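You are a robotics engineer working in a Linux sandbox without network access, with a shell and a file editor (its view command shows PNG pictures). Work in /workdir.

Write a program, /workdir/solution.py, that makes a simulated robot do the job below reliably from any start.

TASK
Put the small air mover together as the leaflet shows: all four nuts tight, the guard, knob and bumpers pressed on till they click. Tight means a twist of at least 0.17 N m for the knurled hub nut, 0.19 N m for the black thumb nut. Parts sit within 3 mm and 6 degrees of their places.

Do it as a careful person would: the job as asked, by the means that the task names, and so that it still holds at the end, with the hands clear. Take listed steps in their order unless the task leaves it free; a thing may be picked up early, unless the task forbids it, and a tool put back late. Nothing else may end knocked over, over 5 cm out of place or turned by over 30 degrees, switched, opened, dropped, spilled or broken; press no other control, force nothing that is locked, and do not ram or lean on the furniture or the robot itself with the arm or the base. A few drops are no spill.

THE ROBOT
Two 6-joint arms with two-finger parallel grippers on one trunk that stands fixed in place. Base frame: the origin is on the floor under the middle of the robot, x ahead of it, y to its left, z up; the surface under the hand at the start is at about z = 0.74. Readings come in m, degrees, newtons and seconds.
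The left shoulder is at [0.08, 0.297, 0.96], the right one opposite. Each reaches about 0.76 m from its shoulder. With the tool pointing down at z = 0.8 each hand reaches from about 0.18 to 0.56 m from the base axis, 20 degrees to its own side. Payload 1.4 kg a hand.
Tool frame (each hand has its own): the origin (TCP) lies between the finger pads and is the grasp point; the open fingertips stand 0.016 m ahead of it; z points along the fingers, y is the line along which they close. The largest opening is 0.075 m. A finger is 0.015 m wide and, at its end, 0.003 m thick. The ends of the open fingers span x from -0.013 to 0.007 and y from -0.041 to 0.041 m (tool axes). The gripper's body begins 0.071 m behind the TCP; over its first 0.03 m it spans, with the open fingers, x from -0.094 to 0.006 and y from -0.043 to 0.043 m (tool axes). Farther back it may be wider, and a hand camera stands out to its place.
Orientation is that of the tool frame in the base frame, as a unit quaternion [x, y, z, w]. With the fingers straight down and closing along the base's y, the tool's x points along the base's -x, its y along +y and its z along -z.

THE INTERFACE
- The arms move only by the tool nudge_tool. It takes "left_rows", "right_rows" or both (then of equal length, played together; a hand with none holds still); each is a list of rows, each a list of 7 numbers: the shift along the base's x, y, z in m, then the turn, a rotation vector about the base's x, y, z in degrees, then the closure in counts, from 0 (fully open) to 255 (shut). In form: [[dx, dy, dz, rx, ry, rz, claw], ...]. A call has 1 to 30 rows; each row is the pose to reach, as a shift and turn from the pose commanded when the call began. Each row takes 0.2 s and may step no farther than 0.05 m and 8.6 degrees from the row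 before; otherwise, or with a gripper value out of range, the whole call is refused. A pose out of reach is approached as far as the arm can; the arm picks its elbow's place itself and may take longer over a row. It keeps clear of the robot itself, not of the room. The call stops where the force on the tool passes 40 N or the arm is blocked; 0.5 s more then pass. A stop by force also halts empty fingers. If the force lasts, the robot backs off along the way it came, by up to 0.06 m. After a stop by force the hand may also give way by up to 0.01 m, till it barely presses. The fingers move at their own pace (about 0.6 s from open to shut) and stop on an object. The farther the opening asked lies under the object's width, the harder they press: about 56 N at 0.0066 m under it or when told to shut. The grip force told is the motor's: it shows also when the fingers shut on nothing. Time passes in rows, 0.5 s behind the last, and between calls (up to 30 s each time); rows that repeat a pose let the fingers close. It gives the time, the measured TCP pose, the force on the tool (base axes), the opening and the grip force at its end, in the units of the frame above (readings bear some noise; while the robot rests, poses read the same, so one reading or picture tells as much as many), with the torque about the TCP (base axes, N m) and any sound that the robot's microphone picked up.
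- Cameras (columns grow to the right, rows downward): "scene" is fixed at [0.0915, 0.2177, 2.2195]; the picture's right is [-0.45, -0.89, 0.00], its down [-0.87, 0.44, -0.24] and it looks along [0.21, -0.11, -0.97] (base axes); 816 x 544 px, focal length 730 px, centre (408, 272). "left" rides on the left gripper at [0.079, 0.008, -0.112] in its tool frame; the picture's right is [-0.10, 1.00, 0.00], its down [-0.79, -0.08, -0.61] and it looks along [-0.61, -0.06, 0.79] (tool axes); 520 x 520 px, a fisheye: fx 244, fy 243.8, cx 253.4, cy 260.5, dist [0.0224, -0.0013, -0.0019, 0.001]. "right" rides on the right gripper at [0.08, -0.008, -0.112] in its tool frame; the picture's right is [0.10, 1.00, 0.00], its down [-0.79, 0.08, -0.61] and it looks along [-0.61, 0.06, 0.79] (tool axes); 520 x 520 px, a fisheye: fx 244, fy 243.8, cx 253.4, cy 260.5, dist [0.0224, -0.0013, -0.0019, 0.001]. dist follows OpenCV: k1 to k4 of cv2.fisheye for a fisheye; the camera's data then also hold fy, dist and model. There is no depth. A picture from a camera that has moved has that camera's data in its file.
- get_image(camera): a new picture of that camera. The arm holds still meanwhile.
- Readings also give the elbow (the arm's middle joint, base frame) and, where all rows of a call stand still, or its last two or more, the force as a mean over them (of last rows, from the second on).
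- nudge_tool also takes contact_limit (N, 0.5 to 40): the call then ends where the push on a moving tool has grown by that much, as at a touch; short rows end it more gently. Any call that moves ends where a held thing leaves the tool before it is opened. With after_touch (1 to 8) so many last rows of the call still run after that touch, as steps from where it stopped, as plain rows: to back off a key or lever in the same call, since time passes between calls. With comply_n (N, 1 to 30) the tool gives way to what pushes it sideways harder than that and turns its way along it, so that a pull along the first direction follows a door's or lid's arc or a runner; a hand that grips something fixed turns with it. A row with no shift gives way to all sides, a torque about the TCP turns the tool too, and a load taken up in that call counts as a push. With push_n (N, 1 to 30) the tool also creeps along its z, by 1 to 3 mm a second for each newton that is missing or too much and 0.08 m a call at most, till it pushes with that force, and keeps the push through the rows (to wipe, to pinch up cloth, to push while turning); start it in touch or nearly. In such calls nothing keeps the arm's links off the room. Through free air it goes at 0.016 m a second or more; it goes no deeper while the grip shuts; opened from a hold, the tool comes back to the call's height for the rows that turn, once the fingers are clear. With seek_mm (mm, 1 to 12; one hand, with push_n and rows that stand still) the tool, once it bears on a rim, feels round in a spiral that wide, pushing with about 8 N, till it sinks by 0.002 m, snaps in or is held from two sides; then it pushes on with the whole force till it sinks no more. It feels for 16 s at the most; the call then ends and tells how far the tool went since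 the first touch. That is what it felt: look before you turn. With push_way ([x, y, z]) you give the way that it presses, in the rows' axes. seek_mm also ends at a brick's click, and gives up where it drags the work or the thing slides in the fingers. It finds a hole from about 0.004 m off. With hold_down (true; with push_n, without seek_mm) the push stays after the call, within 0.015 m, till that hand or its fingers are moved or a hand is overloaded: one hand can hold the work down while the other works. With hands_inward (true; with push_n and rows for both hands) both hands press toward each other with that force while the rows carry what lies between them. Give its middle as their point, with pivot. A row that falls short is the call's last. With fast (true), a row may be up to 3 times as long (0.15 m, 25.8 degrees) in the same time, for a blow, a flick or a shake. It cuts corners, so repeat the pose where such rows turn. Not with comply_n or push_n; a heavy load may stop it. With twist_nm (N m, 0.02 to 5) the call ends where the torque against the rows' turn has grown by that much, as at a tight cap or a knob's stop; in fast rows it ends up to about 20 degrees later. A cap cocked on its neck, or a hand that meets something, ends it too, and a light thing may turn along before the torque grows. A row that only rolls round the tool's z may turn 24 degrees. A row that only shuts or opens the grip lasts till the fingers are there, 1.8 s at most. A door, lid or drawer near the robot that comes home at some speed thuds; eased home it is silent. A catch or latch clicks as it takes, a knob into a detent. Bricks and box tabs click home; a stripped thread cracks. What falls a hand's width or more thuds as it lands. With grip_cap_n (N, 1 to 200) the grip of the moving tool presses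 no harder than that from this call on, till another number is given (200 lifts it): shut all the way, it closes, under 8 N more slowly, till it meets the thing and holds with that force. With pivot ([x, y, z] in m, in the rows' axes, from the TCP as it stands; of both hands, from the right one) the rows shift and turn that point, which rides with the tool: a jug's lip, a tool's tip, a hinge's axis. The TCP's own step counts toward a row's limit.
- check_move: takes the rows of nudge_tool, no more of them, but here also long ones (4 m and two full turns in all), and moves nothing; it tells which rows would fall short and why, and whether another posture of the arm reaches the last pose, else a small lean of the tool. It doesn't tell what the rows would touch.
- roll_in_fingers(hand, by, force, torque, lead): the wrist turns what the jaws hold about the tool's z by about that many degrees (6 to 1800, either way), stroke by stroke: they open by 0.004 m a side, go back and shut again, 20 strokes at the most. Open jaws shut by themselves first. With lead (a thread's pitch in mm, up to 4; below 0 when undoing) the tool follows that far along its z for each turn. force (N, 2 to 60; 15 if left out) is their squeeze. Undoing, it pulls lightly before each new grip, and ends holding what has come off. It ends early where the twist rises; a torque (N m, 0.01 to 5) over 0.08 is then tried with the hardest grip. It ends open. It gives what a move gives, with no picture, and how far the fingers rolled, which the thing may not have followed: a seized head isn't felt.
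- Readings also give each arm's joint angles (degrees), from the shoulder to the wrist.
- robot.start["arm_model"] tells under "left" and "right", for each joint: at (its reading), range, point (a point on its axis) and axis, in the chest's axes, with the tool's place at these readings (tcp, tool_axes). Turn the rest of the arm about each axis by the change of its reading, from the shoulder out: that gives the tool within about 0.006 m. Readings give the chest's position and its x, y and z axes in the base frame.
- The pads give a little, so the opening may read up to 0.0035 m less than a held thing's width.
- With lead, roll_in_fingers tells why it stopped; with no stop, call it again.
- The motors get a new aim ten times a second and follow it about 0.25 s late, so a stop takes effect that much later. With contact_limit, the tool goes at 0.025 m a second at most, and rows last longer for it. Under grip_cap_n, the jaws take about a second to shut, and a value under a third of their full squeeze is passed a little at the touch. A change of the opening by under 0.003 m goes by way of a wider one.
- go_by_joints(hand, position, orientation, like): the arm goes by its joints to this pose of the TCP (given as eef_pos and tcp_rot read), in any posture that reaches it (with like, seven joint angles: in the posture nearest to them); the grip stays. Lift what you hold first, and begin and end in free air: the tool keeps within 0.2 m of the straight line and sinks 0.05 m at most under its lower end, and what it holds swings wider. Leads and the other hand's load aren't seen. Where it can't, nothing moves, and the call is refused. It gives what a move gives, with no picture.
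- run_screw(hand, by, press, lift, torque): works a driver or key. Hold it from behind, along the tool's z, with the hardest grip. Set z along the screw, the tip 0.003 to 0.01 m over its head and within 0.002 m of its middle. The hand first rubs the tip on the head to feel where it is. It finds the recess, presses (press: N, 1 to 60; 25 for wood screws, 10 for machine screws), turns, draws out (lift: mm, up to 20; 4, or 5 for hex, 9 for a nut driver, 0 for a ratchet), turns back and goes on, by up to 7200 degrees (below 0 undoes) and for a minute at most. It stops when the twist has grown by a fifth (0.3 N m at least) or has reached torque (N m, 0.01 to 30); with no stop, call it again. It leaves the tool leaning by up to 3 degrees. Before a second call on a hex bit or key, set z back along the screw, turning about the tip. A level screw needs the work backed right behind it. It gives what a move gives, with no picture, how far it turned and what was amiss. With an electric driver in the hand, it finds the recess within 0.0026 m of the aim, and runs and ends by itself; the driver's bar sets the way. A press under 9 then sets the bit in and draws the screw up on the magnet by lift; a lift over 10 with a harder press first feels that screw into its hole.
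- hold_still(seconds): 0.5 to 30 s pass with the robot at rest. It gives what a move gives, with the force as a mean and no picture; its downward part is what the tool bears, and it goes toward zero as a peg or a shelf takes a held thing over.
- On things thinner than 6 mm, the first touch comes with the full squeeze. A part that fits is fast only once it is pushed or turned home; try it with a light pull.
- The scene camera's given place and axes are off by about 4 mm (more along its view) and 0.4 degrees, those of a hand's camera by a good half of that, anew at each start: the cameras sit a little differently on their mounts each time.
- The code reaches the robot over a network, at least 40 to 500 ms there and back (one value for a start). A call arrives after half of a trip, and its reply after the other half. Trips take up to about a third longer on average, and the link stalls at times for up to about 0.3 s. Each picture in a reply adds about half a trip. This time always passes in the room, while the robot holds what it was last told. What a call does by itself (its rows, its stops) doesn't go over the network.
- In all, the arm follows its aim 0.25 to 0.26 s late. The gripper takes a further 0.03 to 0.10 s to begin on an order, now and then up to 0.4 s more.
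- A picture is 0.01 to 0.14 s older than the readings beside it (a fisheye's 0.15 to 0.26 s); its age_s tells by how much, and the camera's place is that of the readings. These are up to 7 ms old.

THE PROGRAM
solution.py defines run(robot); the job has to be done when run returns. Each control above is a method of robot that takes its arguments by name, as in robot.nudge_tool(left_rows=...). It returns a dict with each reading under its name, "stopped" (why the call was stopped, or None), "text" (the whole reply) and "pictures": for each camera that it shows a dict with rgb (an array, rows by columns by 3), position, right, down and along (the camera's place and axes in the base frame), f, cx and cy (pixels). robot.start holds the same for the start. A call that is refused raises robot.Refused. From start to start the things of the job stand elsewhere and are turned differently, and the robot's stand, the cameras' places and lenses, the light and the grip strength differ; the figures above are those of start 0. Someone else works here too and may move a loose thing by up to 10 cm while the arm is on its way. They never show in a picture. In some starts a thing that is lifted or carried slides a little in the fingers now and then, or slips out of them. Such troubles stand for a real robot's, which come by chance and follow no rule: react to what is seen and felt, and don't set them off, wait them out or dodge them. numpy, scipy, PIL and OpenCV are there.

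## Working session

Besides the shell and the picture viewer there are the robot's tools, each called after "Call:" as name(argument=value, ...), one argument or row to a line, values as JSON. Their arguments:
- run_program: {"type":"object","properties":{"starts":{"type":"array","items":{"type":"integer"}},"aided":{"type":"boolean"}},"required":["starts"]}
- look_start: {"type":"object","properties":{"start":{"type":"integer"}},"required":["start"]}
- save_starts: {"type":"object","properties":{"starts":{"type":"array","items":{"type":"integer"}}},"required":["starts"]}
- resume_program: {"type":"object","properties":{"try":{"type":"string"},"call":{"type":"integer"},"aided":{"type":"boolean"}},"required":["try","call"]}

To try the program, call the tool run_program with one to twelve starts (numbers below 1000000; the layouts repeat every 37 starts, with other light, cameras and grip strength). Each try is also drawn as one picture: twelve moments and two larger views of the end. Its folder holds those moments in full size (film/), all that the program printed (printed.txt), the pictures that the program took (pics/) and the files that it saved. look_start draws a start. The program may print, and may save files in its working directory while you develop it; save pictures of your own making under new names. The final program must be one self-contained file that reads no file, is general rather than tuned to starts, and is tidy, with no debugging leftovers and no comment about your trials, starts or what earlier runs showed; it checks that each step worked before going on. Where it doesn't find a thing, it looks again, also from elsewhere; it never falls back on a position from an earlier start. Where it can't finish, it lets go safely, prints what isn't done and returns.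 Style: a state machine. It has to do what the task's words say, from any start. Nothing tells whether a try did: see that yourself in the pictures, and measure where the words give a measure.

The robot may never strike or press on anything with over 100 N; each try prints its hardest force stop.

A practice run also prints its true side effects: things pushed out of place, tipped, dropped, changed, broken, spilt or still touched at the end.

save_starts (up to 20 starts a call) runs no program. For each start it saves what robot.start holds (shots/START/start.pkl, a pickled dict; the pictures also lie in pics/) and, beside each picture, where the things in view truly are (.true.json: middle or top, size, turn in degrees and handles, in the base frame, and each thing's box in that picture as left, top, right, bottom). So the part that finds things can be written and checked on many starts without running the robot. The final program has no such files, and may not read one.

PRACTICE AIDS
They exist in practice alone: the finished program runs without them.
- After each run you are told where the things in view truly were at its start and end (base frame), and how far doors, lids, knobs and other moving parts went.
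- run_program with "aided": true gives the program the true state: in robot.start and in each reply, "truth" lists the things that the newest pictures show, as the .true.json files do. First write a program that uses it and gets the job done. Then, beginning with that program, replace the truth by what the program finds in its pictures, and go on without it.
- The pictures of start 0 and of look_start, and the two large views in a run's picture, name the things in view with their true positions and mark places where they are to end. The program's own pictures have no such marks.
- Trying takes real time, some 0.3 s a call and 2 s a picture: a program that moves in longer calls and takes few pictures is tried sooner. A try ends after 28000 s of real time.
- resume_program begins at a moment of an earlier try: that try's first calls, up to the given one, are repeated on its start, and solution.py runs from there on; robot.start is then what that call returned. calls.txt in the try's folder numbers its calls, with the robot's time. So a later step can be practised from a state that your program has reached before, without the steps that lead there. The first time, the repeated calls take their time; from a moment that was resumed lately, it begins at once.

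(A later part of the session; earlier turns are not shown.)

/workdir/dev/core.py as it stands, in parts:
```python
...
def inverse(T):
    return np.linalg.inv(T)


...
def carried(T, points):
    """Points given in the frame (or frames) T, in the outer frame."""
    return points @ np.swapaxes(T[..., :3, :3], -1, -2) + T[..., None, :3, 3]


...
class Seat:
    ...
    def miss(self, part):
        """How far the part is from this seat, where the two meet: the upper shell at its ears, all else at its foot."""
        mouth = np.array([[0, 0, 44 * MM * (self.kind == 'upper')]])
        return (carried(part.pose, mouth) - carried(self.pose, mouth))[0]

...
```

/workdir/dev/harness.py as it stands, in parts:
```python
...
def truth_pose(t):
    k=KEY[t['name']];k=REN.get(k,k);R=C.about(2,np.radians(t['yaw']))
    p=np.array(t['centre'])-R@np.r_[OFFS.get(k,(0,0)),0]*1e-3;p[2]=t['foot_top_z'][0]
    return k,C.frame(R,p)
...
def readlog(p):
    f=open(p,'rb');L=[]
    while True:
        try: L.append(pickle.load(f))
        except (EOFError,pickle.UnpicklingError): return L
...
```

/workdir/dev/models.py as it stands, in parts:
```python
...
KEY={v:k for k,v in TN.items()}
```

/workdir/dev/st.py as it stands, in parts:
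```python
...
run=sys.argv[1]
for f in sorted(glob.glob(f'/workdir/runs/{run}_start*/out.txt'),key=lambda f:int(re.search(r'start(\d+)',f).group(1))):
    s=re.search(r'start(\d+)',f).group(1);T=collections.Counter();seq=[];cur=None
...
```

```bash
cd /workdir/dev; cat s.sh c.sh; sed -n 1,200p harness.py; ./c.sh 018 14 316 364 230
```

```text
#!/bin/bash
# usage: s.sh run start [grep-out pattern]
grep -v '^  #' /workdir/runs/$1_start$2/out.txt | grep -v -E "${3:-REACH $|CARRY $|CHOOSE $|RECOVER $}" | sed -E 's/ +/ /g; s/\[ /[/g; s/ cpu[0-4] / /; s/^@ //; s/([0-9]\.[0-9])[0-9]+( |\])/\1\2/g' | cut -c1-170
#!/bin/bash
# usage: c.sh run start from to
awk -v a=$3 -v b=$4 '/^  #/{n=substr($1,2)+0} n>=a && n<=b' /workdir/runs/$1_start$2/out.txt | sed -E "s/ +/ /g; s/\[ /[/g; s/([0-9]\.[0-9])[0-9]+( |\])/\1\2/g; s/'//g; s/grip_cap_n/cap/; s/fast: True/fast/; s/\.0 / /g" | cut -c1-${5:-165}
import sys,os,time,pickle,json,traceback
import numpy as np,cv2
import core as C
from models import KEY
np.set_printoptions(precision=2,suppress=True,linewidth=200)
C.Shape.shiny=False
OFFS={'lower':(22.5,-24.3),'upper':(22.2,-9.3),'motor':(0,10.3)}
REN={'cap':'capacitor','hubnut':'hub nut'}
def truth_pose(t):
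    k=KEY[t['name']];k=REN.get(k,k);R=C.about(2,np.radians(t['yaw']))
    p=np.array(t['centre'])-R@np.r_[OFFS.get(k,(0,0)),0]*1e-3;p[2]=t['foot_top_z'][0]
    return k,C.frame(R,p)
class Proxy:
    def __init__(s,robot,n=0):
        s.robot=robot;s.start=robot.start;s.Refused=robot.Refused;s.n=n;s.log=[];s.truth=robot.start.get('truth');s.t0=time.time();s.last=robot.start
        s.f=open('log.pkl','wb');pickle.dump(dict(n=n,name='start',r=robot.start),s.f)
    def __getattr__(s,name):
        if name.startswith('__'): raise AttributeError(name)
        def f(**k):
            r=getattr(s.robot,name)(**k);s.n+=1
            pickle.dump(dict(n=s.n,name=name,args=k,r=r),s.f);s.f.flush()
            if r.get('truth'): s.truth=r['truth']
            if 'clock' in r and 'left_eef_pos' in r:
                s.last=r
                h=k.get('hand') or ('left' if 'left_rows' in k else 'right')
                rows=k.get(h+'_rows');o={a:(np.round(b,3).tolist() if isinstance(b,(list,float)) else b) for a,b in k.items() if not a.endswith('rows')}
                d=f"{len(rows)}r {np.array(rows[-1][:3])*1e3} {np.linalg.norm(rows[-1][3:6]):.0f}d c{rows[-1][6]}" if rows else name
                extra=[l for l in r['text'].split('\n') if l and not l.startswith(('left','right','clock','chest','truth','{','[','  ')) and 'truth' not in l and 'stops so far' not in l]
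                print(f"  #{s.n} t{r['clock']:.0f} {h[0]} {d} {o or ''} -> {np.array(r[h+'_eef_pos'])*1e3} F{np.array(r[h+'_wrist_force'])} Mz{r[h+'_wrist_torque'][2]} g{r[h+'_finger_gap']*1e3:.1f}/{r[h+'_grip_force']:.0f} {'STOP '+str(r['stopped']) if r['stopped'] else ''} {' | '.join(extra)[:400]}",flush=True)
            return r
        return f
def overlay(p,bodies,k=2):
    im=cv2.resize(np.clip(p.rgb,0,255).astype(np.uint8)[:,:,::-1],None,fx=k,fy=k,interpolation=cv2.INTER_CUBIC)
    for b in bodies:
        pts,px,nr,st=p.edges(b,bodies)
        if not len(pts): continue
        y,w=C.matched(*p.peaks(px,nr,st,3,*[True][:b.shape.shiny]),np.zeros(len(px)),.8)
        for q,ww in zip(px,w): cv2.circle(im,tuple(np.round(((q+.5)*k-.5)*8).astype(int)),7,(0,255,0) if ww>.5 else (255,0,255),-1,cv2.LINE_AA,3)
    return im
def hook(px,overlays=True):
    os.makedirs('ov',exist_ok=True);look=C.World.look
    def f(self,arm,*a,**k):
        p=look(self,arm,*a,**k)
        print(f"  #{px.n} look {arm.name[0]}",' '.join(f"{b.kind[:3]}{'*' if b is arm.held else ''}{b.match:.2f}/{b.shown}" for b in [arm.fingers]+self.things if b.shown>=6 and (b.match<.6 or b.kind in('lower','fingers') or b.parent is not None or C.norm(b.place-arm.pose[:3,3])<.1)),flush=True)
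        if overlays: cv2.imwrite(f'ov/{px.n:03d}.jpg',overlay(p,[arm.fingers]+self.things))
        return p
    C.World.look=f
class _P(pickle.Pickler):
    def persistent_id(s,o):
        if isinstance(o,Proxy): return 'robot'
        if isinstance(o,C.Shape):
            if o is C.CASING: return 'casing'
            for k,v in C.SHAPES.items():
                if v is o: return k
class _U(pickle.Unpickler):
    def persistent_load(s,i): return s.px if i=='robot' else C.CASING if i=='casing' else C.SHAPES[i]
def snap(px,obj,label=''):
    os.makedirs('snap',exist_ok=True)
    with open(f'snap/{px.n:04d}.pkl','wb') as f: _P(f).dump(obj)
def load(px,path):
    u=_U(open(path,'rb'));u.px=px;return u.load()
def show_truth(px,kinds=None):
    th=[(t,*truth_pose(t)) for t in px.truth or [] if t['name'] in KEY]
    low=[T for t,k,T in th if k=='lower']
    if not low: return
    L=low[0];out=[f"lower {L[:3,3]*1e3} yaw {np.degrees(C.yaw_of(L)):.0f}"]
    for t,k,T in th:
        X=C.inverse(L)@T
        if k!='lower' and C.norm(X[:2,3])<.15 and (kinds is None or k in kinds): out.append(f"{k} {X[:3,3]*1e3} yaw{np.degrees(C.yaw_of(X)):.0f} tilt{t['tilt']}")
    print('  TRUTH',' ; '.join(out),flush=True)
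def wrap(main,n=0,overlays=True):
    def run(robot):
        keep=sys.stdout;sys.stdout=open('out.txt','w');px=Proxy(robot,n);hook(px,overlays)
        try: main(px)
        except Exception: traceback.print_exc(file=sys.stdout)
        print(f'END calls {px.n} real {time.time()-px.t0:.0f} cpu {time.process_time():.0f}');sys.stdout.flush();sys.stdout=keep
        print(''.join(open('out.txt').readlines()[-3:])[-600:])
    return run
def readlog(p):
    f=open(p,'rb');L=[]
    while True:
        try: L.append(pickle.load(f))
        except (EOFError,pickle.UnpicklingError): return L
class Replay:
    class Refused(Exception): pass
    def __init__(s,folder,n=None):
        s.L=readlog(f'/workdir/runs/{folder}/log.pkl');s.k=0 if n is None else [e['n'] for e in s.L].index(n);s.start=s.L[s.k]['r']
    def __getattr__(s,name):
        if name.startswith('__'): raise AttributeError(name)
        def f(**k):
            s.k+=1;e=s.L[s.k]
            assert e['name']==name,(e['n'],e['name'],name)
            return e['r']
        return f

def start_no():
    import re
    m=re.search(r'start(\d+)',os.getcwd());return int(m.group(1)) if m else -1
def true_of(px,body):
    c=[truth_pose(t)+(t,) for t in px.truth or [] if t['name'] in KEY];c=[(C.norm(T[:3,3]-body.place),T,t) for k,T,t in c if k==body.kind]
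    return min(c,key=lambda c:c[0])[1:] if c else (None,None)
class Dev(C.Assembly):
    limit=1e9;skip=False
    def has_entered(s):
        s.zz=s.arm.read[2,3];return super().has_entered()
    def step(s,state):
        px=s.robot;S=C.State
        if state in(S.CHOOSE,S.ALIGN,S.SCREW): snap(px,(s,state))
        if px.last['clock']>s.limit and state==S.CHOOSE: print('@ LIMIT');return S.FINISH
        before=s.troubles[s.seat];seat=s.seat;n0=px.n;t0=px.last['clock'];c0=time.process_time()
        new=super().step(state)
        l=s.leg;txt=''
        if state==S.SURVEY: txt=f"unseen {[b.kind for b in s.world.unseen()]} bounds {s.world.bounds.ravel()}"
        elif new==S.REACH: txt=f"{l.part.kind} {l.arm.name[0]}{np.degrees(np.arccos(-l.hold[2,2])):.0f} cost {l.cost:.1f} from {l.part.place[:2]} to {'seat' if l.seat.base else l.seat.pose[:2,3]} dyaw {np.degrees(C.wrapped(C.yaw_of(l.seat.pose)-C.yaw_of(l.part.pose))):.0f}"
        elif state==S.GRASP: txt=f"gap {s.arm.gap*1e3:.1f}"
        elif state==S.DRAG: d=C.difference(s.shell.pose,l.seat.pose);txt=f"off {d[:2]*1e3} {np.degrees(d[5]):.0f} seen {s.shell.seen} m{s.shell.match:.2f}"
        elif state in(S.ALIGN,S.FEEL,S.INSERT,S.RELEASE): txt=f"miss {l.seat.miss(l.part)*1e3} skew {np.degrees(l.seat.skew(l.part))} m{l.part.match:.2f}/{l.part.shown}"
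        elif state==S.SCREW: txt=f"turned {seat.turned:.0f} z {seat.miss(seat.part)[2]*1e3:.1f} m{seat.part.match:.2f}"
        if state==S.INSERT and seat.fastening=='screw' and l.seat.base: txt+=f' deeper {(s.blocked_at-s.zz)*1e3:.1f}'
        if state in(S.RELEASE,S.SCREW):
            p=seat.part if state==S.SCREW else l.part;T,t=true_of(px,p);L,_=true_of(px,s.shell)
            if T is not None and L is not None: X=C.inverse(L)@T;txt+=f" TRUE {X[:3,3]*1e3} yaw {np.degrees(C.yaw_of(X)):.0f} tilt {t['tilt']}"
        bad=s.troubles[seat]>before
        print(f"@ {n0}-{px.n} t{t0:.0f}+{px.last['clock']-t0:.0f} cpu{time.process_time()-c0:.0f} {s.seat.kind} {state.name}{' BAD' if bad else ''} {txt}",flush=True)
        if s.skip and new==S.FINISH and state!=S.FINISH and not all(x.done for x in s.seats) and seat.kind not in('mount','motor','impeller','upper'):
            print('@ SKIP',seat.kind)
            if s.arm.held:
                s.troubles[seat]=0
                try: s.recover()
                except C.Trouble: pass
                s.finish()
                if s.arm.held: return None
            else: s.let_go(s.arm.gap+.013,.04)
            seat.done=True;return S.CHOOSE
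        return new
 #316 look r fin0.82/35 low0.73/292 imp0.74/53 cap0.81/80 kno0.80/39 hub0.38/25
@ 312-316 t632+6 cpu1 capacitor RELEASE miss [0.3 0.3 -0. ] skew [0.1 0. ] m0.81/80 TRUE [22 -116.9 16. ] yaw -75 tilt 0
@ 316-316 t638+0 cpu0 grille CHOOSE grille r20 cost 2.5 from [0.5 -0.4] to seat dyaw -166
 #317 t644 r 19r [270.7 -423.9 24.3] 30d c185 -> [577.6 -482.3 866.9] F[-10.8 3.5 -0.3] Mz-0 g20.5/0 
 #318 look r fin0.85/38 low0.86/6 gri0.83/64
@ 316-318 t638+6 cpu0 grille REACH 
 #319 t647 r 7r [6.2 -8.1 -44.1] 2d c185 -> [584.1 -488.7 822.6] F[2.1 -1. 0.5] Mz-0 g20.5/0 
 #320 look r fin0.85/38 sta0.81/81 gri0.75/83
 #321 t649 r 2r [-0.9 0.8 4.5] 1d c185 -> [581. -488. 821.6] F[8.9 -3.7 -0.3] Mz0 g20.5/0 
 #322 t650 r 1r [0. 0. 0.] 0d c255 {cap: 200} -> [581.5 -488.4 821.4] F[10.7 -3.9 -0.3] Mz0 g4.2/60 
 #323 t652 r 4r [-3.6 1.2 22.8] 1d c255 -> [584.7 -489.4 851.7] F[-10.3 3.3 -1.1] Mz0 g4.2/60 
@ 318-323 t644+8 cpu0 grille GRASP gap 4.2
 #324 t656 r 15r [-80.9 361.8 38.6] 15d c255 -> [499.1 -128.1 883.3] F[7.4 2.6 -0.5] Mz0 g4.2/60 
@ 323-324 t652+4 cpu0 grille CARRY 
 #325 look r fin0.84/37 low0.76/268 imp0.82/206 hub0.70/37 mou0.53/10 gri*0.76/82
 #326 t660 r 5r [-3.1 3.9 -18.0] 1d c255 -> [497.3 -124.2 872.1] F[-0.8 -0.7 1.9] Mz0 g4.2/60 
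 #327 look r fin0.82/37 low0.75/282 imp0.79/194 hub0.68/38 mou0.69/10 gri*0.76/86
 #328 t663 r 3r [-0.8 -1.1 -4.8] 1d c255 -> [495.5 -125.1 866.6] F[0.2 0.5 2.2] Mz-0 g4.2/60 
 #329 look r fin0.85/36 low0.74/281 imp0.81/203 hub0.63/39 mou0.55/12 gri*0.70/85
 #330 t665 r 2r [0.1 -3.7 0.5] 1d c255 -> [495.4 -126.4 866.1] F[2.2 1.9 0.8] Mz-0 g4.2/60 
 #331 look r fin0.83/36 low0.74/274 imp0.79/204 hub0.64/39 mou0.61/12 gri*0.76/86
 #332 t668 r 2r [-0.4 3 0.7] 1d c255 -> [497.4 -125.2 867.5] F[-5.8 -2.8 -0.8] Mz-0 g4.2/60 
 #333 look r fin0.84/37 low0.74/275 imp0.77/196 hub0.68/39 mou0.57/12 gri*0.74/82
@ 324-333 t656+12 cpu6 grille ALIGN miss [1.2 0 42.2] skew [0.1 0.0] m0.74/82
 #334 t671 r 5r [1.7 1.3 -13.3] 1d c255 -> [495.5 -126. 858.9] F[2.7 1.3 11.3] Mz0 g4.2/60 
 #335 t672 r 1r [-3.3 -1.6 7.4] 1d c255 -> [495.5 -126.3 860.4] F[-0.5 1. -0.2] Mz-0 g4.2/60 
 #336 t674 r 3r [0.1 0 8.0] 0d c255 -> [494.8 -126.8 865.6] F[0.4 0.4 -2.7] Mz0 g4.2/60 
@ 333-336 t668+6 cpu0 grille INSERT miss [-2.9 -1.4 40.0] skew [0.8 0.0] m0.74/82
 #337 look r fin0.85/35 low0.74/277 imp0.81/206 hub0.62/39 mou0.61/12 gri*0.74/80
 #338 t678 r 3r [3.8 0.1 2.8] 2d c255 -> [495.3 -126.8 868. ] F[2.2 1.3 -0.8] Mz-0 g4.2/60 
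 #339 look r fin0.84/36 low0.74/278 imp0.80/205 hub0.67/39 mou0.61/12 gri*0.75/81
@ 336-339 t674+4 cpu3 grille ALIGN miss [-1.8 -0.3 41.6] skew [0 -0.0] m0.75/81
 #340 t681 r 5r [-0.7 -0.8 -16.5] 1d c255 -> [493.7 -126.9 859.2] F[1.8 1.5 9.8] Mz-0 g4.2/60 
 #341 t683 r 8r [-0.1 -0 -35.4] 0d c255 -> [513.5 -120.6 838.2] F[-2.2 -1.5 24.3] Mz0 g4.1/60 
 #342 look r fin0.85/37 low0.67/242 imp0.78/141 hub0.70/42 mou0.43/22 mot0.78/17 gri*0.33/62
 #343 look r fin0.85/37 low0.68/245 imp0.77/141 hub0.71/42 mou0.41/25 mot0.82/18 gri*0.60/59
 #344 t688 r 4r [21.8 6.3 22.4] 6d c255 -> [517.4 -119.9 842.1] F[-1.9 -0.7 -0.3] Mz-0 g4.1/60 
 #345 t690 r 6r [-3.7 -1.5 22.8] 1d c255 -> [516.3 -121.5 860.8] F[2.1 0.7 -2.4] Mz-0 g4.1/60 
@ 339-345 t678+13 cpu3 grille INSERT miss [4.3 0 36.0] skew [15.7 -0.6] m0.60/59
 #346 look r fin0.84/37 low0.69/256 imp0.77/148 hub0.62/38 mou0.46/18 mot0.76/12 gri*0.65/64
 #347 t696 r 12r [-22 -5.1 12.1] 19d c255 -> [490.1 -125. 871.5] F[4.8 1.7 -1.2] Mz0 g4.1/60 
 #348 look r fin0.83/37 low0.69/224 imp0.79/164 hub0.72/43 mou0.48/27 mot0.67/27 gri*0.66/69
 #349 t699 r 2r [0.2 -1.7 1.2] 1d c255 -> [490.7 -126.6 873.8] F[3.9 1.7 -2.4] Mz0 g4.1/60 
 #350 look r fin0.81/37 low0.69/222 imp0.80/163 hub0.71/43 mou0.42/20 mot0.54/22 gri*0.65/69
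 #351 t702 r 2r [0.2 -1.1 -0.1] 0d c255 -> [490.7 -128.4 872.7] F[5.4 2.1 -2. ] Mz-0 g4.1/60 
 #352 look r fin0.84/37 low0.67/218 imp0.80/161 hub0.71/43 mou0.47/22 mot0.58/24 gri*0.62/68
@ 345-352 t690+11 cpu5 grille ALIGN miss [0.1 0.9 41.2] skew [0.2 0.2 ] m0.62/68
 #353 t705 r 5r [-1.1 -0.9 -16.3] 1d c255 -> [490.8 -129.8 861.1] F[-1.2 0.6 2.9] Mz0 g4.1/60 
 #354 t707 r 8r [-0.1 -0 -32.4] 0d c255 -> [505. -124.6 845.7] F[-3.7 -0.9 12.8] Mz0.1 g4.1/60 
 #355 look r fin0.83/36 low0.58/208 imp0.76/125 hub0.75/34 mou0.40/11 mot0.40/31 gri*0.47/49
 #356 t710 r 4r [16.2 5.2 22.8] 5d c255 -> [506.9 -123.5 850.4] F[0.2 0.3 -3.6] Mz0 g4.1/60 
 #357 t712 r 5r [-2.9 -1.3 17.7] 1d c255 -> [506.1 -124.2 867. ] F[0.2 0.1 -3.7] Mz0 g4.1/60 
@ 352-357 t702+10 cpu1 grille INSERT miss [22.6 6 37.4] skew [3.9 -0.4] m0.47/49
 #358 look r fin0.83/36 low0.69/203 imp0.78/145 hub0.77/43 mou0.42/6 mot0.30/13 gri*0.59/63
 #359 t716 r 5r [-16 -3.5 3.9] 1d c255 -> [491.1 -128. 873.1] F[3.9 0.8 -2.2] Mz-0 g4.1/60 
 #360 look r fin0.81/36 low0.69/216 imp0.77/157 hub0.69/44 mou0.16/17 mot0.54/22 gri*0.60/60
@ 357-360 t712+4 cpu3 grille ALIGN miss [2.1 -0 43.1] skew [0.8 -0.5 ] m0.60/60
 #361 t719 r 5r [0.4 2.1 -15.9] 1d c255 -> [487.8 -129.4 857. ] F[-1. 0.8 1.9] Mz0 g4.1/60 
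 #362 t722 r 8r [-0.1 -0 -30.5] 0d c255 -> [503.7 -122.1 845.7] F[-4.7 -1.8 15.3] Mz-0 g4.1/60 
 #363 look r fin0.85/36 low0.57/217 imp0.80/111 hub0.75/33 mou0.82/8 mot0.24/26 gri*0.57/44
grille, insert: the part does not go home on its seat
@ 360-363 t716+6 cpu1 grille INSERT BAD miss [22.4 8.7 20.1] skew [4.7 0.0] m0.57/44
 #364 t725 r 4r [15.5 6.7 22.9 ] 5d c255 -> [506.1 -122.5 849.6] F[-2.7 -1.3 -1.1] Mz-0 g4.1/60 
```

```bash
cd /workdir/dev; python sheet.py ../v/a.png 2 0.8 - ../runs/018_start14/ov/333.jpg ../runs/018_start14/ov/343.jpg; cat ../src/b_shapes.py
```

```text
# ---------------------------------------------------------------- solid models

# Colours relative to the table top: the top face and the side face.
PAINT = {
    'orange': ((1.5, 0.8, 0.4), (1.0, 0.45, 0.16)),
    'black': ((0.45, 0.45, 0.47), (0.22, 0.22, 0.23)),
    'finger': ((0.3, 0.3, 0.3), (0.3, 0.3, 0.3)),
    'steel': ((1.25, 1.25, 1.25), (0.75, 0.75, 0.75)),
    'copper': ((1.3, 0.85, 0.55), (1.3, 0.85, 0.55)),
    'white': ((1.5, 1.48, 1.38), (0.95, 0.92, 0.85)),
    'blue': ((0.35, 0.55, 1.1), (0.12, 0.25, 0.6)),
    'grey': ((0.86, 0.88, 0.94), (0.5, 0.51, 0.55)),
    'yellow': ((1.5, 1.3, 0.45), (1.0, 0.8, 0.15)),
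    'brass': ((0.8, 0.6, 0.2), (0.7, 0.5, 0.15)),
    'green': ((0.4, 0.85, 0.6), (0.25, 0.58, 0.38)),
    'wood': ((1.15, 0.85, 0.52), (0.85, 0.58, 0.32)),
    'label': ((1.6, 1.6, 1.45), (1.6, 1.6, 1.45)),
}
FAR = 9.0


@dataclass
class Tube:
    """An upright cylinder, with or without a bore, or an arc of one (mm, degrees)."""
    paint: str
    centre: tuple
    radius: float
    z: tuple
    bore: float = 0.0
    arc: tuple = (0, 360)


@dataclass
class Block:
    """A box, turned about the z axis; with other spans at its top, a wedge (mm, degrees)."""
    paint: str
    x: tuple
    y: tuple
    z: tuple
    yaw: float = 0.0
    top: tuple = None

    def corners(self):
        spans = [(self.x, self.y), self.top or (self.x, self.y)]
        points = [[(x[i], y[j], z) for i, j in ((0, 0), (1, 0), (1, 1), (0, 1))] for (x, y), z in zip(spans, self.z)]
        return np.array(points) * MM @ about(2, self.yaw * DEG).T


class Shape:
    """Tubes and blocks that rays can be cast at, with points along their edges.

    A shiny shape may look lighter or darker than what is behind it.
    """

    def __init__(self, pieces, shiny=False):
        self.shiny = shiny
        tubes = [p for p in pieces if isinstance(p, Tube)]
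        blocks = [p for p in pieces if isinstance(p, Block)]
        self.tubes = np.array([[*t.centre, t.radius, *t.z, t.bore] for t in tubes]).reshape(-1, 6) * MM
        self.arcs = np.array([t.arc for t in tubes]).reshape(-1, 2) * DEG
        self.colours = np.array([[*PAINT[p.paint], PAINT[p.paint][1]] for p in tubes + blocks])
        self.colours[:len(tubes), 2][self.tubes[:, 5] < 20 * MM] *= 0.4
        points, tangents, flanks, planes = [], [], [], []

        def spread(length, least):
            n = max(least, int(length / (4 * MM)))
            return (np.arange(n) + 0.5) / max(n, 1)

        for k, ((x, y, radius, z0, z1, bore), (a0, a1)) in enumerate(zip(self.tubes, self.arcs)):
            for r, z in itertools.product([radius, bore] if bore else [radius], (z0, z1)):
                a = a0 + (a1 - a0) * spread(r * (a1 - a0), 24 if r > 8 * MM else 12)
                points.append(np.c_[x + r * np.cos(a), y + r * np.sin(a), z + 0 * a])
                tangents.append(np.c_[-np.sin(a), np.cos(a), 0 * a])
            flanks += [(k, z0 + f * (z1 - z0), side) for f in spread(z1 - z0, 0) for side in (1, -1)]
        for block in blocks:
            low, high = block.corners()
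            low_next, high_next = np.roll(low, -1, 0), np.roll(high, -1, 0)
            for p, q in zip(np.r_[low, high, low], np.r_[low_next, high_next, high]):
                f = spread(norm(q - p), 4 * int(norm(q - p) > 3.5 * MM))[:, None]
                points.append(p + f * (q - p))
                tangents.append(np.tile((q - p) / norm(q - p), (len(f), 1)))
            normals = np.r_[[UP, -UP], np.cross(low_next - low, high - low)]
            planes.append(np.c_[normals, (normals * np.r_[high[:1], low[:1], low]).sum(1)])
        self.points, self.tangents = np.vstack(points), np.vstack(tangents)
        self.flanks = np.array(flanks).reshape(-1, 3)
        self.planes = np.array(planes).reshape(-1, 6, 4)
        self.low, self.high = self.points.min(0), self.points.max(0)
        self.middle = (self.low + self.high) / 2
        self.radius = norm(self.points - self.middle).max() + 2 * MM
        self.field = None

    def edges(self, eye):
        """Edge points and their tangents, with the outlines of the tubes as seen from the eye."""
        tubes = self.tubes[self.flanks[:, 0].astype(int)]
        d = eye[:2] - tubes[:, :2]
        a = np.arctan2(d[:, 1], d[:, 0]) + self.flanks[:, 2] * np.arccos(np.minimum(tubes[:, 2] / norm(d), 1))
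        outline = np.c_[tubes[:, :2] + tubes[:, 2:3] * np.c_[np.cos(a), np.sin(a)], self.flanks[:, 1]]
        return np.r_[self.points, outline], np.r_[self.tangents, np.tile(UP, (len(a), 1))]

    def cast(self, origins, rays):
        """The depth at which each ray meets the shape, and the colour there."""
        rays = np.where(np.abs(rays) < 1e-9, 1e-9, rays)
        dx, dy, dz = rays.T[..., None]
        x, y, radius, z0, z1, bore = self.tubes.T
        ox, oy, oz = origins[:, :1] - x, origins[:, 1:2] - y, origins[:, 2:]
        partial = self.arcs[:, 1] - self.arcs[:, 0] < 6.28
        a0, a1 = self.arcs[partial].T

        def hits(t, inside):
            if partial.any():
                a = np.arctan2((oy + t * dy)[:, partial], (ox + t * dx)[:, partial])
                inside[:, partial] &= (a - a0) % (2 * np.pi) < a1 - a0
            return np.where(inside & (t > 0), t, FAR)

        t = (np.where(dz < 0, z1, z0) - oz) / dz
        r2 = (ox + t * dx) ** 2 + (oy + t * dy) ** 2
        ends = hits(t, (r2 < radius ** 2) & (r2 >= bore ** 2))
        A, B, walls = dx * dx + dy * dy, ox * dx + oy * dy, []
        for r, sign in ((radius, -1), (bore, 1)):
            square = B * B - A * (ox * ox + oy * oy - r * r)
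            t = (sign * np.sqrt(np.maximum(square, 0)) - B) / A
            walls.append(hits(t, (square > 0) & (oz + t * dz > z0) & (oz + t * dz < z1)))
        normals = self.planes[..., :3].transpose(1, 2, 0)
        rate = rays @ normals + 1e-30
        t = (self.planes[..., 3].T[:, None] - origins @ normals) / rate
        entry = np.where(rate < 0, t, -FAR)
        first = entry.max(0)
        first = np.where((first > 0) & (first < np.where(rate > 0, t, FAR).min(0)), first, FAR)
        depths = np.hstack([ends, np.where(entry[0] == first, first, FAR), walls[0], first, walls[1]])
        best = depths.argmin(1)
        return depths[np.arange(len(rays)), best], self.colours[best % len(self.colours), best // len(self.colours)]

    def distance(self, points):
        """How far the points lie from the shape and from the space under it, up to 0.03 m."""
        cell, margin = 1.5 * MM, 30 * MM
        corner = self.low - [margin, margin, 0]
        if self.field is None:
            x, y, z = (np.arange(a, b + margin, cell) for a, b in zip(corner, self.high))
            origins = np.stack(np.meshgrid(x, y, [1.0], indexing='ij'), -1).reshape(-1, 3)
            heights = 1 - self.cast(origins, np.tile(-UP, (len(origins), 1)))[0].reshape(len(x), len(y))
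            self.field = (ndimage.distance_transform_edt(heights[..., None] < z) * cell - cell / 2).astype(np.float32)
        index = (points - corner) / cell
        index[:, 2] = np.maximum(index[:, 2], 0)
        near = ((index >= 0) & (index <= np.array(self.field.shape) - 1)).all(1)
        result = np.full(len(points), margin)
        result[near] = np.minimum(ndimage.map_coordinates(self.field, index[near].T, order=1), margin)
        return result

    @functools.lru_cache(None)
    def footprint(self):
        """Points on the table that cover the ground under the shape."""
        cell = np.clip(self.radius / 9, 6 * MM, 12 * MM)
        x, y = (np.linspace(a, b, 2 + int((b - a) / cell)) for a, b in zip(self.low[:2], self.high[:2]))
        points = np.stack(np.meshgrid(x, y, [0.0], indexing='ij'), -1).reshape(-1, 3)
        under = (self.distance(points) < cell / 3).reshape(len(x), len(y))
        return points[ndimage.binary_fill_holes(under).ravel()]


def polar(radius, degrees):
    return radius * np.cos(degrees * DEG), radius * np.sin(degrees * DEG)


# The shells' frames: the origin under the middle of the round wall, x toward the snout.
O = (0, 0)
PINS = [polar(42, a) for a in (90, 210, 330)]
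POSTS = [polar(102, a) for a in (-5, 130, 250)]
PEGS = [polar(73, a) for a in (70, 190, 310)]
KNOB_SHAFT, SOCKET, SLOT = (70, -116), (22, -116), (126.1, 54)


def shell_walls(height):
    return [Tube('orange', O, 90, (0, height), 86, (90, 374)),
            Block('orange', (0, 134.8), (86, 90), (0, height)),
            Block('orange', (83.2, 134.8), (18, 22), (0, height))]


SHAPES = {
    'lower': Shape(
        shell_walls(42.2)
        + [Tube('orange', O, 89, (0, 5)), Block('orange', (0, 134.8), (19, 89), (0, 5)),
           Block('orange', (9.5, 79.7), (-95.7, -40), (0, 5))]
        + [Block('orange', x, y, (0, 42.2)) for x in ((119, 123.2), (129, 133)) for y in ((21, 27.7), (80.3, 87))]
        + [Tube('orange', c, 3, (5, 29)) for c in PINS] + [Tube('steel', c, 3, (29, 31.2)) for c in PINS]
        + [Tube('orange', c, 7.7, (0, 86.2)) for c in POSTS] + [Tube('steel', c, 2.5, (86.2, 103.6)) for c in POSTS]
        + [Block('black', (2.7, 89.5), (-137.2, -94.7), (0, 14.2)),
           Block('black', (48.5, 91.6), (-137.4, -94.6), (14.2, 32)),
           Tube('black', KNOB_SHAFT, 2.5, (32, 43)), Tube('steel', KNOB_SHAFT, 2.5, (43, 44)),
           Tube('black', SOCKET, 17.8, (14.2, 32), 13.3)]),
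    'upper': Shape(
        shell_walls(46.8)
        + [Tube('orange', O, 89, (43.8, 46.8), 50.7), Tube('orange', O, 55, (43.8, 60.7), 49.7),
           Block('orange', (55, 134.8), (19, 89), (43.8, 46.8)), Block('orange', (0, 56), (60, 89), (43.8, 46.8)),
           Block('label', (66.6, 129), (43.2, 69.8), (46.8, 47))]
        + [Tube('orange', c, 12.8, (43.7, 46.8), 3.5) for c in POSTS]
        + [Tube('orange', c, 3.7, (46.8, 55.3)) for c in PEGS]),
    'motor': Shape(
        [Tube('steel', O, 24.6, (0, 22.3)), Tube('steel', O, 7.6, (22.3, 27)), Tube('steel', O, 3.7, (27, 62.7))]
        + [Tube('steel', c, 9.3, (0, 2), 4) for c in PINS]
        + [Block('steel', (20, 37), (-6.9, 6.9), (0, 2), a) for a in (90, 210, 330)]
        + [Block('copper', (12.4, 20.5), (-1.7, 1.7), (22.3, 22.4), a) for a in range(0, 360, 30)], shiny=True),
    'impeller': Shape([Tube('white', O, 66.4, (0, 27.8), 55.3), Tube('white', O, 65.4, (0, 3.2), 3.8),
                       Tube('white', O, 12.9, (3.2, 22.7), 3.8)]),
    'guard': Shape([Tube('black', O, 54.7, (0, 9.7)), Tube('black', O, 12.2, (9.7, 27))]),
    'mount': Shape([Tube('blue', O, 9.95, (0.2, 13.2), 4.2)]),
    'nut': Shape([Tube('black', O, 12.55, (4, 14.6), 3.1), Tube('black', O, 7.5, (0, 4), 3.1)]),
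    'hub nut': Shape([Tube('brass', O, 11.75, (4.6, 13.5), 4.1), Tube('brass', O, 7, (0, 4.6), 4.1)]),
    'bumper': Shape([Tube('grey', O, 9.95, (0.2, 17))]),
    'knob': Shape([Tube('yellow', O, 13.4, (0.2, 17.4))]),
    'capacitor': Shape([Tube('green', O, 12.8, (0, 45.7)), Tube('steel', O, 10.2, (45.7, 45.8))]),
    'grille': Shape([Block('black', (-2.2, 2.2), (-28.8, 28.8), (0, 78)),
                     Block('black', (-2.2, 2.2), (-31.2, 31.2), (0, 36.2))]),
    'stand': Shape([Block('wood', (-17.8, 17.8), (-21.9, 21.9), (0, 5)),
                    Block('wood', (-11.5, -3), (-21.9, 21.9), (5, 21)),
                    Block('wood', (3, 11.5), (-21.9, 21.9), (5, 21))]),
}
CASING = Shape([Tube('orange', O, 91, (0, 91)), Tube('orange', O, 55, (91, 105)), Block('orange', (0, 135), (18, 90), (0, 91)),
                Block('black', (2, 92), (-138, -60), (0, 62))] + [Tube('orange', c, 13, (0, 106)) for c in POSTS])

# A finger's sections in the tool's frame: z, the x of its back edge, its thickness.
FINGER = [(-68, -95, 24.4), (-53, -90, 24.2), (-11.5, -29, 7.0), (16, -7, 2.9)]


def gripper_shape(gap):
    """The fingers at this opening and the body behind them."""
    pieces = [Block('finger', (-94, 9), (-60, 60), (-100, -68))]
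    for side, ((z0, x0, t0), (z1, x1, t1)) in itertools.product((1, -1), zip(FINGER, FINGER[1:])):
        y0, y1 = (sorted([side * gap / MM / 2, side * (gap / MM / 2 + t)]) for t in (t0, t1))
        pieces.append(Block('finger', (x0, 7), y0, (z0, z1), top=((x1, 7), y1)))
    shape = Shape(pieces)
    x, y, z = shape.points.T
    slanted = (x > 6.9 * MM) & (np.abs(y) > gap / 2 + 2 * MM) & (z > -62 * MM) & (np.abs(shape.tangents[:, 2]) > 0.5)
    shape.points, shape.tangents = shape.points[slanted], shape.tangents[slanted]
    return shape


def gripper_points(gap):
    """Points on the outside of the hand, in the tool's frame."""
    z, back, thickness = np.array(FINGER).T
    points = []
    for level in (16, 12, 8, 3, -3, -10, -17, -25, -34, -43, -53, -66):
        x0, t = np.interp(level, z, back), np.interp(level, z, thickness)
        for x in np.linspace(7, x0, 3 + int((7 - x0) / 15)):
            points += [(x, side * (gap / MM / 2 + y), level) for side in (1, -1) for y in (0, t)]
    points += itertools.product(np.linspace(-94, 9, 6), np.linspace(-60, 60, 7), [-70])
    points += itertools.product((74, 96), (-19, 0, 19), (-108, -130))
    points += itertools.product((20, 40, 58), [0], [-114])
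    points += itertools.product((-80, -110, -140), (-32, 0, 32), (-130, -190))
    return np.array(points) * MM
```

View /workdir/v/a.png

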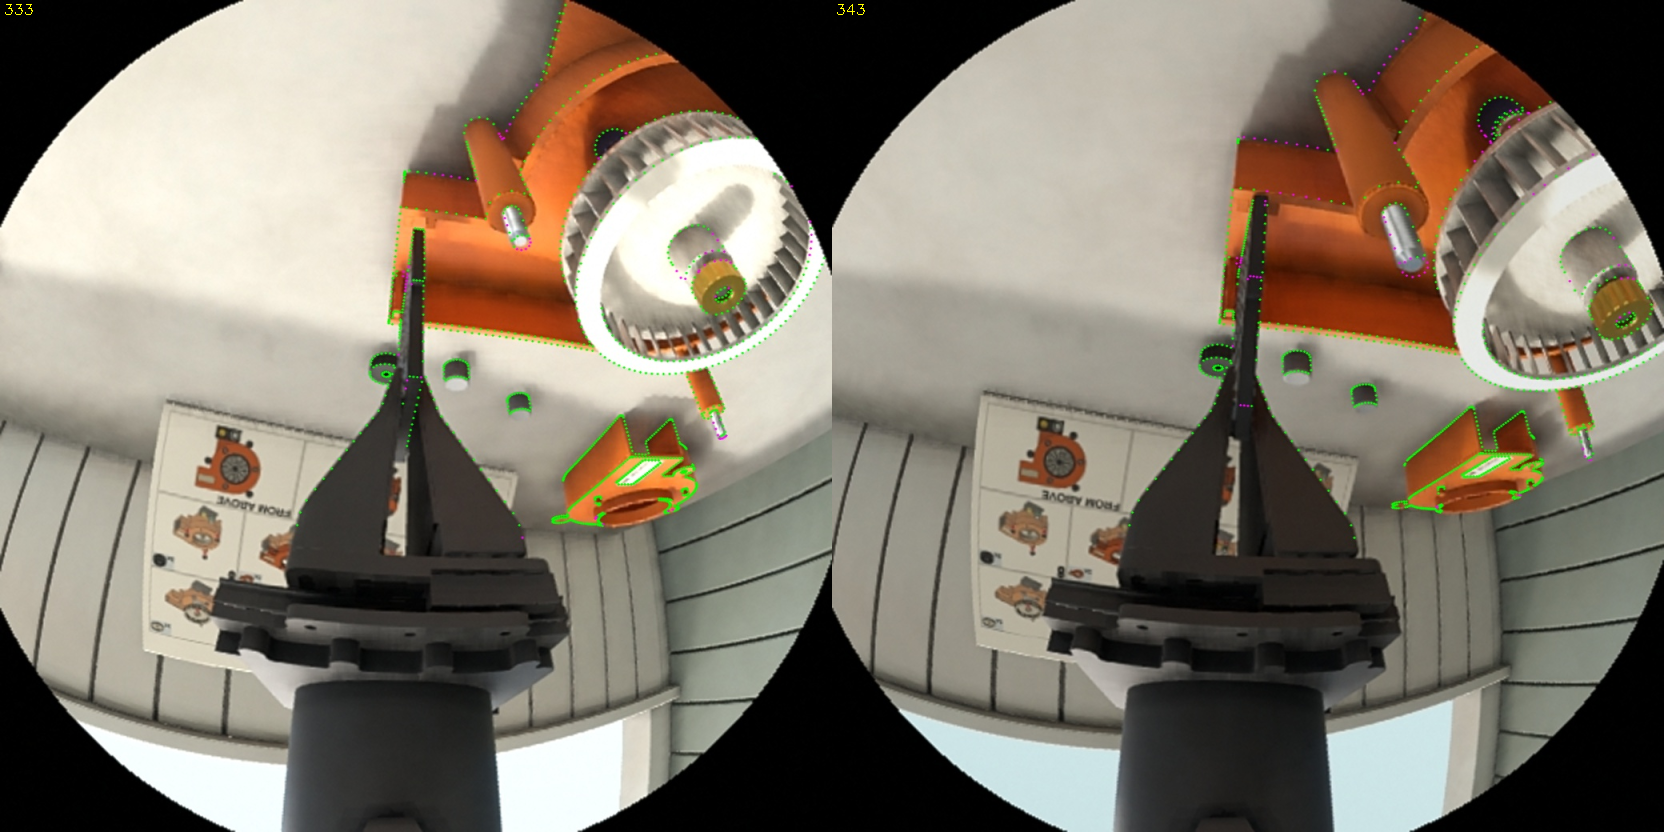

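```bash
cd /workdir/dev; cat > gr.py <<'E'
import sys,glob,re,os
from harness import *
run=sys.argv[1]
for d in sorted(glob.glob(f'/workdir/runs/{run}_start*'),key=lambda s:int(s.split('start')[-1])):
    out=open(d+'/out.txt').read()
    al=re.findall(r'@ (\d+)-(\d+) \S+ \S+ grille (ALIGN|INSERT)( BAD)? (miss.*)',out)
    if not al: continue
    L={e['n']:e for e in readlog(d+'/log.pkl')}
    k=0
    for a,b,st,bad,txt in al[:4]:
        if st!='ALIGN': print('     ins',re.sub(' +',' ',txt));continue
        tr=L[int(b)]['r'].get('truth') or []
        g=[t for t in tr if KEY.get(t['name'])=='grille'];l=[t for t in tr if KEY.get(t['name'])=='lower']
        if not g or not l: print(d[-8:],b,'no truth');continue
        _,T=truth_pose(l[0]);c=C.carried(C.inverse(T),np.array([g[0]['centre']]))[0]*1e3-[126.1,54,7+39]
        print(d.split('_')[-1],b,'true centre off',c.round(1),'tilt',g[0]['tilt'],'dyaw',round((g[0]['yaw']-l[0]['yaw']+90)%180-90,1),'| est',re.sub(' +',' ',txt))
E
python gr.py 018 | cut -c1-200; python gr.py 017 | cut -c1-200
```

```text
start0 362 true centre off [ 0.8 -1.7 45. ] tilt 1 dyaw 0.0 | est miss [-0.77 0.15 44.1 ] skew [ 0.39 -0.12] m0.70/51
     ins miss [ 0.7 -0.38 -1.27] skew [ 0.04 -0.38] m0.63/29
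start3 371 true centre off [-1.3 -0.1 42. ] tilt 1 dyaw 0.0 | est miss [-0.48 -0.12 41.26] skew [ 0.12 -0.16] m0.62/85
     ins miss [ 2.93 1.73 42.15] skew [ 0.47 -0.03] m0.62/85
start3 381 true centre off [-2.2 -2.8 44. ] tilt 1 dyaw 1.0 | est miss [-1.79 -2.12 42.74] skew [0.19 0.39] m0.66/85
     ins miss [-0.71 -2.55 39.63] skew [ 0.46 -0.69] m0.66/85
start4 350 true centre off [ 1.1 -2.6 46. ] tilt 0 dyaw 0.0 | est miss [-0.92 -0.78 43.47] skew [ 0.17 -0.4 ] m0.75/75
     ins miss [ 0.19 -0.1 -1.85] skew [ 0.3 -0.18] m0.71/43
start5 286 true centre off [ 0.4 -1.3 43. ] tilt 0 dyaw 1.0 | est miss [-0.44 -0.12 41.96] skew [ 0.12 -0.05] m0.65/76
     ins miss [-0.32 -0.22 -1.21] skew [ 0.21 -0.29] m0.63/42
start6 358 true centre off [-0.4  0.9 44. ] tilt 1 dyaw 1.0 | est miss [ 0.54 0.3 41.87] skew [0.31 0.11] m0.68/81
     ins miss [ 1.16 0.79 -2. ] skew [ 0.53 -0.07] m0.69/30
start7 312 true centre off [ 0.1  0.9 40. ] tilt 1 dyaw 1.0 | est miss [-0.7 -0.75 39.65] skew [ 0.32 -0.2 ] m0.70/80
     ins miss [-0.05 -0.15 -1.09] skew [ 0.44 -0.32] m0.61/39
start9 373 true centre off [-0.  -0.8 44. ] tilt 1 dyaw 1.0 | est miss [-0.52 -0.98 41.87] skew [ 0.16 -0.13] m0.73/66
     ins miss [ 1.04 -0.23 41.89] skew [ 0.23 -0.03] m0.73/66
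start9 383 true centre off [ 0.4 -2.1 45. ] tilt 0 dyaw 1.0 | est miss [-1.41 -1.75 43.07] skew [ 0.25 -0.03] m0.74/70
     ins miss [22.84 12.67 35.74] skew [ 5.38 -0.5 ] m0.49/81
start11 297 true centre off [-0.2 -1.4 41. ] tilt 0 dyaw 1.0 | est miss [-0.65 -0.66 39.16] skew [ 0.12 -0.13] m0.70/85
     ins miss [ 1.15 0.85 -1.95] skew [ 0.26 -0.3 ] m0.72/55
start14 333 true centre off [-0.6  0.1 45. ] tilt 1 dyaw 1.0 | est miss [ 1.22 0.01 42.25] skew [0.17 0.05] m0.74/82
     ins miss [-2.91 -1.49 40.05] skew [0.8 0.05] m0.74/82
start14 339 true centre off [-0.3 -3.  44. ] tilt 1 dyaw 1.0 | est miss [-1.88 -0.34 41.61] skew [ 0.09 -0.09] m0.75/81
     ins miss [ 4.39 0.05 36.04] skew [15.77 -0.63] m0.60/59
start16 375 true centre off [-0.8  0.7 43. ] tilt 1 dyaw 1.0 | est miss [ 1.07 0.71 41.76] skew [ 0.23 -0.01] m0.73/75
     ins miss [-5. -1.5 39.41] skew [0.66 0.1 ] m0.73/75
start16 381 true centre off [-1.7 -2.3 45. ] tilt 1 dyaw 1.0 | est miss [-1.93 -0.59 42.23] skew [0.08 0.02] m0.74/75
     ins miss [ 0.29 1.64 36.56] skew [15.61 0.22] m0.74/57
start17 303 true centre off [-1.4 -0.1 41. ] tilt 0 dyaw 1.0 | est miss [-1.21 0.01 39.75] skew [ 0.3 -0.1] m0.67/81
     ins miss [ 0.23 0.09 -1.44] skew [ 0.13 -0.05] m0.75/45
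start0 297 true centre off [-1.8 -0.6 42. ] tilt 0 dyaw 1.0 | est miss [-1.14 0.58 41.33] skew [0.31 0.07] m0.00/0
     ins miss [ 3.99 -0.49 43.66] skew [ 0.57 -0.16] m0.00/0
start0 305 true centre off [-0.3 -3.  41. ] tilt 0 dyaw 0.0 | est miss [-2.79 -1.37 40.2 ] skew [ 0.45 -0.1 ] m0.00/0
     ins miss [-0.71 0.12 -0.62] skew [ 0.47 -0.05] m0.00/0
start1 258 true centre off [-0.2  0.9 44. ] tilt 0 dyaw 1.0 | est miss [ 0.73 0.53 42.97] skew [0.06 0.15] m0.00/0
     ins miss [-0.75 -0.28 -0.98] skew [0.05 0.08] m0.00/0
start2 321 true centre off [-1.5 -2.5 38. ] tilt 0 dyaw 1.0 | est miss [-1.12 -0.59 39.48] skew [0.19 0.09] m0.00/0
     ins miss [ 3.56 0.84 43.34] skew [ 0.51 -0.22] m0.00/0
start2 332 true centre off [-1.5 -3.5 42. ] tilt 0 dyaw 1.0 | est miss [-1. -0.35 42.98] skew [ 0.23 -0.17] m0.00/0
     ins miss [ 5.03 2.13 42.59] skew [ 2. -0.42] m0.00/0
start3 385 true centre off [-1.2 -1.  42. ] tilt 0 dyaw 1.0 | est miss [-0.59 -0.3 41.35] skew [0.22 0.19] m0.00/0
     ins miss [ 0.1 -0.59 -1.15] skew [ 0.2 -0.61] m0.00/0
start6 452 true centre off [-2.3 -0.5 45. ] tilt 0 dyaw 1.0 | est miss [-0.8 1.12 43.59] skew [0.29 0.19] m0.00/0
     ins miss [ 0.38 -0.11 -0.99] skew [0.16 0.17] m0.00/0
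start8 524 true centre off [-0.3 -1.5 42. ] tilt 0 dyaw 1.0 | est miss [-0.36 -0.28 41.14] skew [ 0.23 -0.01] m0.00/0
     ins miss [ 0.23 0.1 -0.86] skew [ 0.58 -0.38] m0.00/0
start10 393 true centre off [-1. -3. 41.] tilt 1 dyaw 1.0 | est miss [ 0.12 0.57 41.37] skew [0.35 0.1 ] m0.00/0
     ins miss [-1.58 1.14 40.79] skew [ 1.26 -0.73] m0.00/0
start10 401 true centre off [-0.8 -2.  42. ] tilt 0 dyaw 1.0 | est miss [ 0.22 -1.02 42.3 ] skew [0.1 0.2] m0.00/0
     ins miss [ 0.31 -2.9 0.07] skew [0.22 0.01] m0.00/0
start12 314 true centre off [-0.4 -0.9 47. ] tilt 0 dyaw 0.0 | est miss [-0.42 0.29 46.2 ] skew [0.12 0.05] m0.00/0
     ins miss [ 0.21 0.49 -0.73] skew [ 0.52 -0.04] m0.00/0
start15 321 true centre off [-0.2 -0.6 46. ] tilt 0 dyaw 0.0 | est miss [ 0.19 0.88 44.74] skew [0.15 0.02] m0.00/0
     ins miss [ 0.02 -0.3 -1.86] skew [ 0.21 -0.23] m0.00/0
start18 305 true centre off [-1.   2.3 43. ] tilt 0 dyaw 1.0 | est miss [ 0.82 0.37 41.57] skew [0.1 0.09] m0.00/0
     ins miss [-0.31 -0.39 -1.01] skew [ 0.34 -0.07] m0.00/0
start19 388 true centre off [-1.7 -0.1 44. ] tilt 1 dyaw 0.0 | est miss [-1.1 -0.01 41.87] skew [0.07 0.13] m0.00/0
     ins miss [-0.81 0.35 0.99] skew [ 0.49 -0.49] m0.00/0
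```

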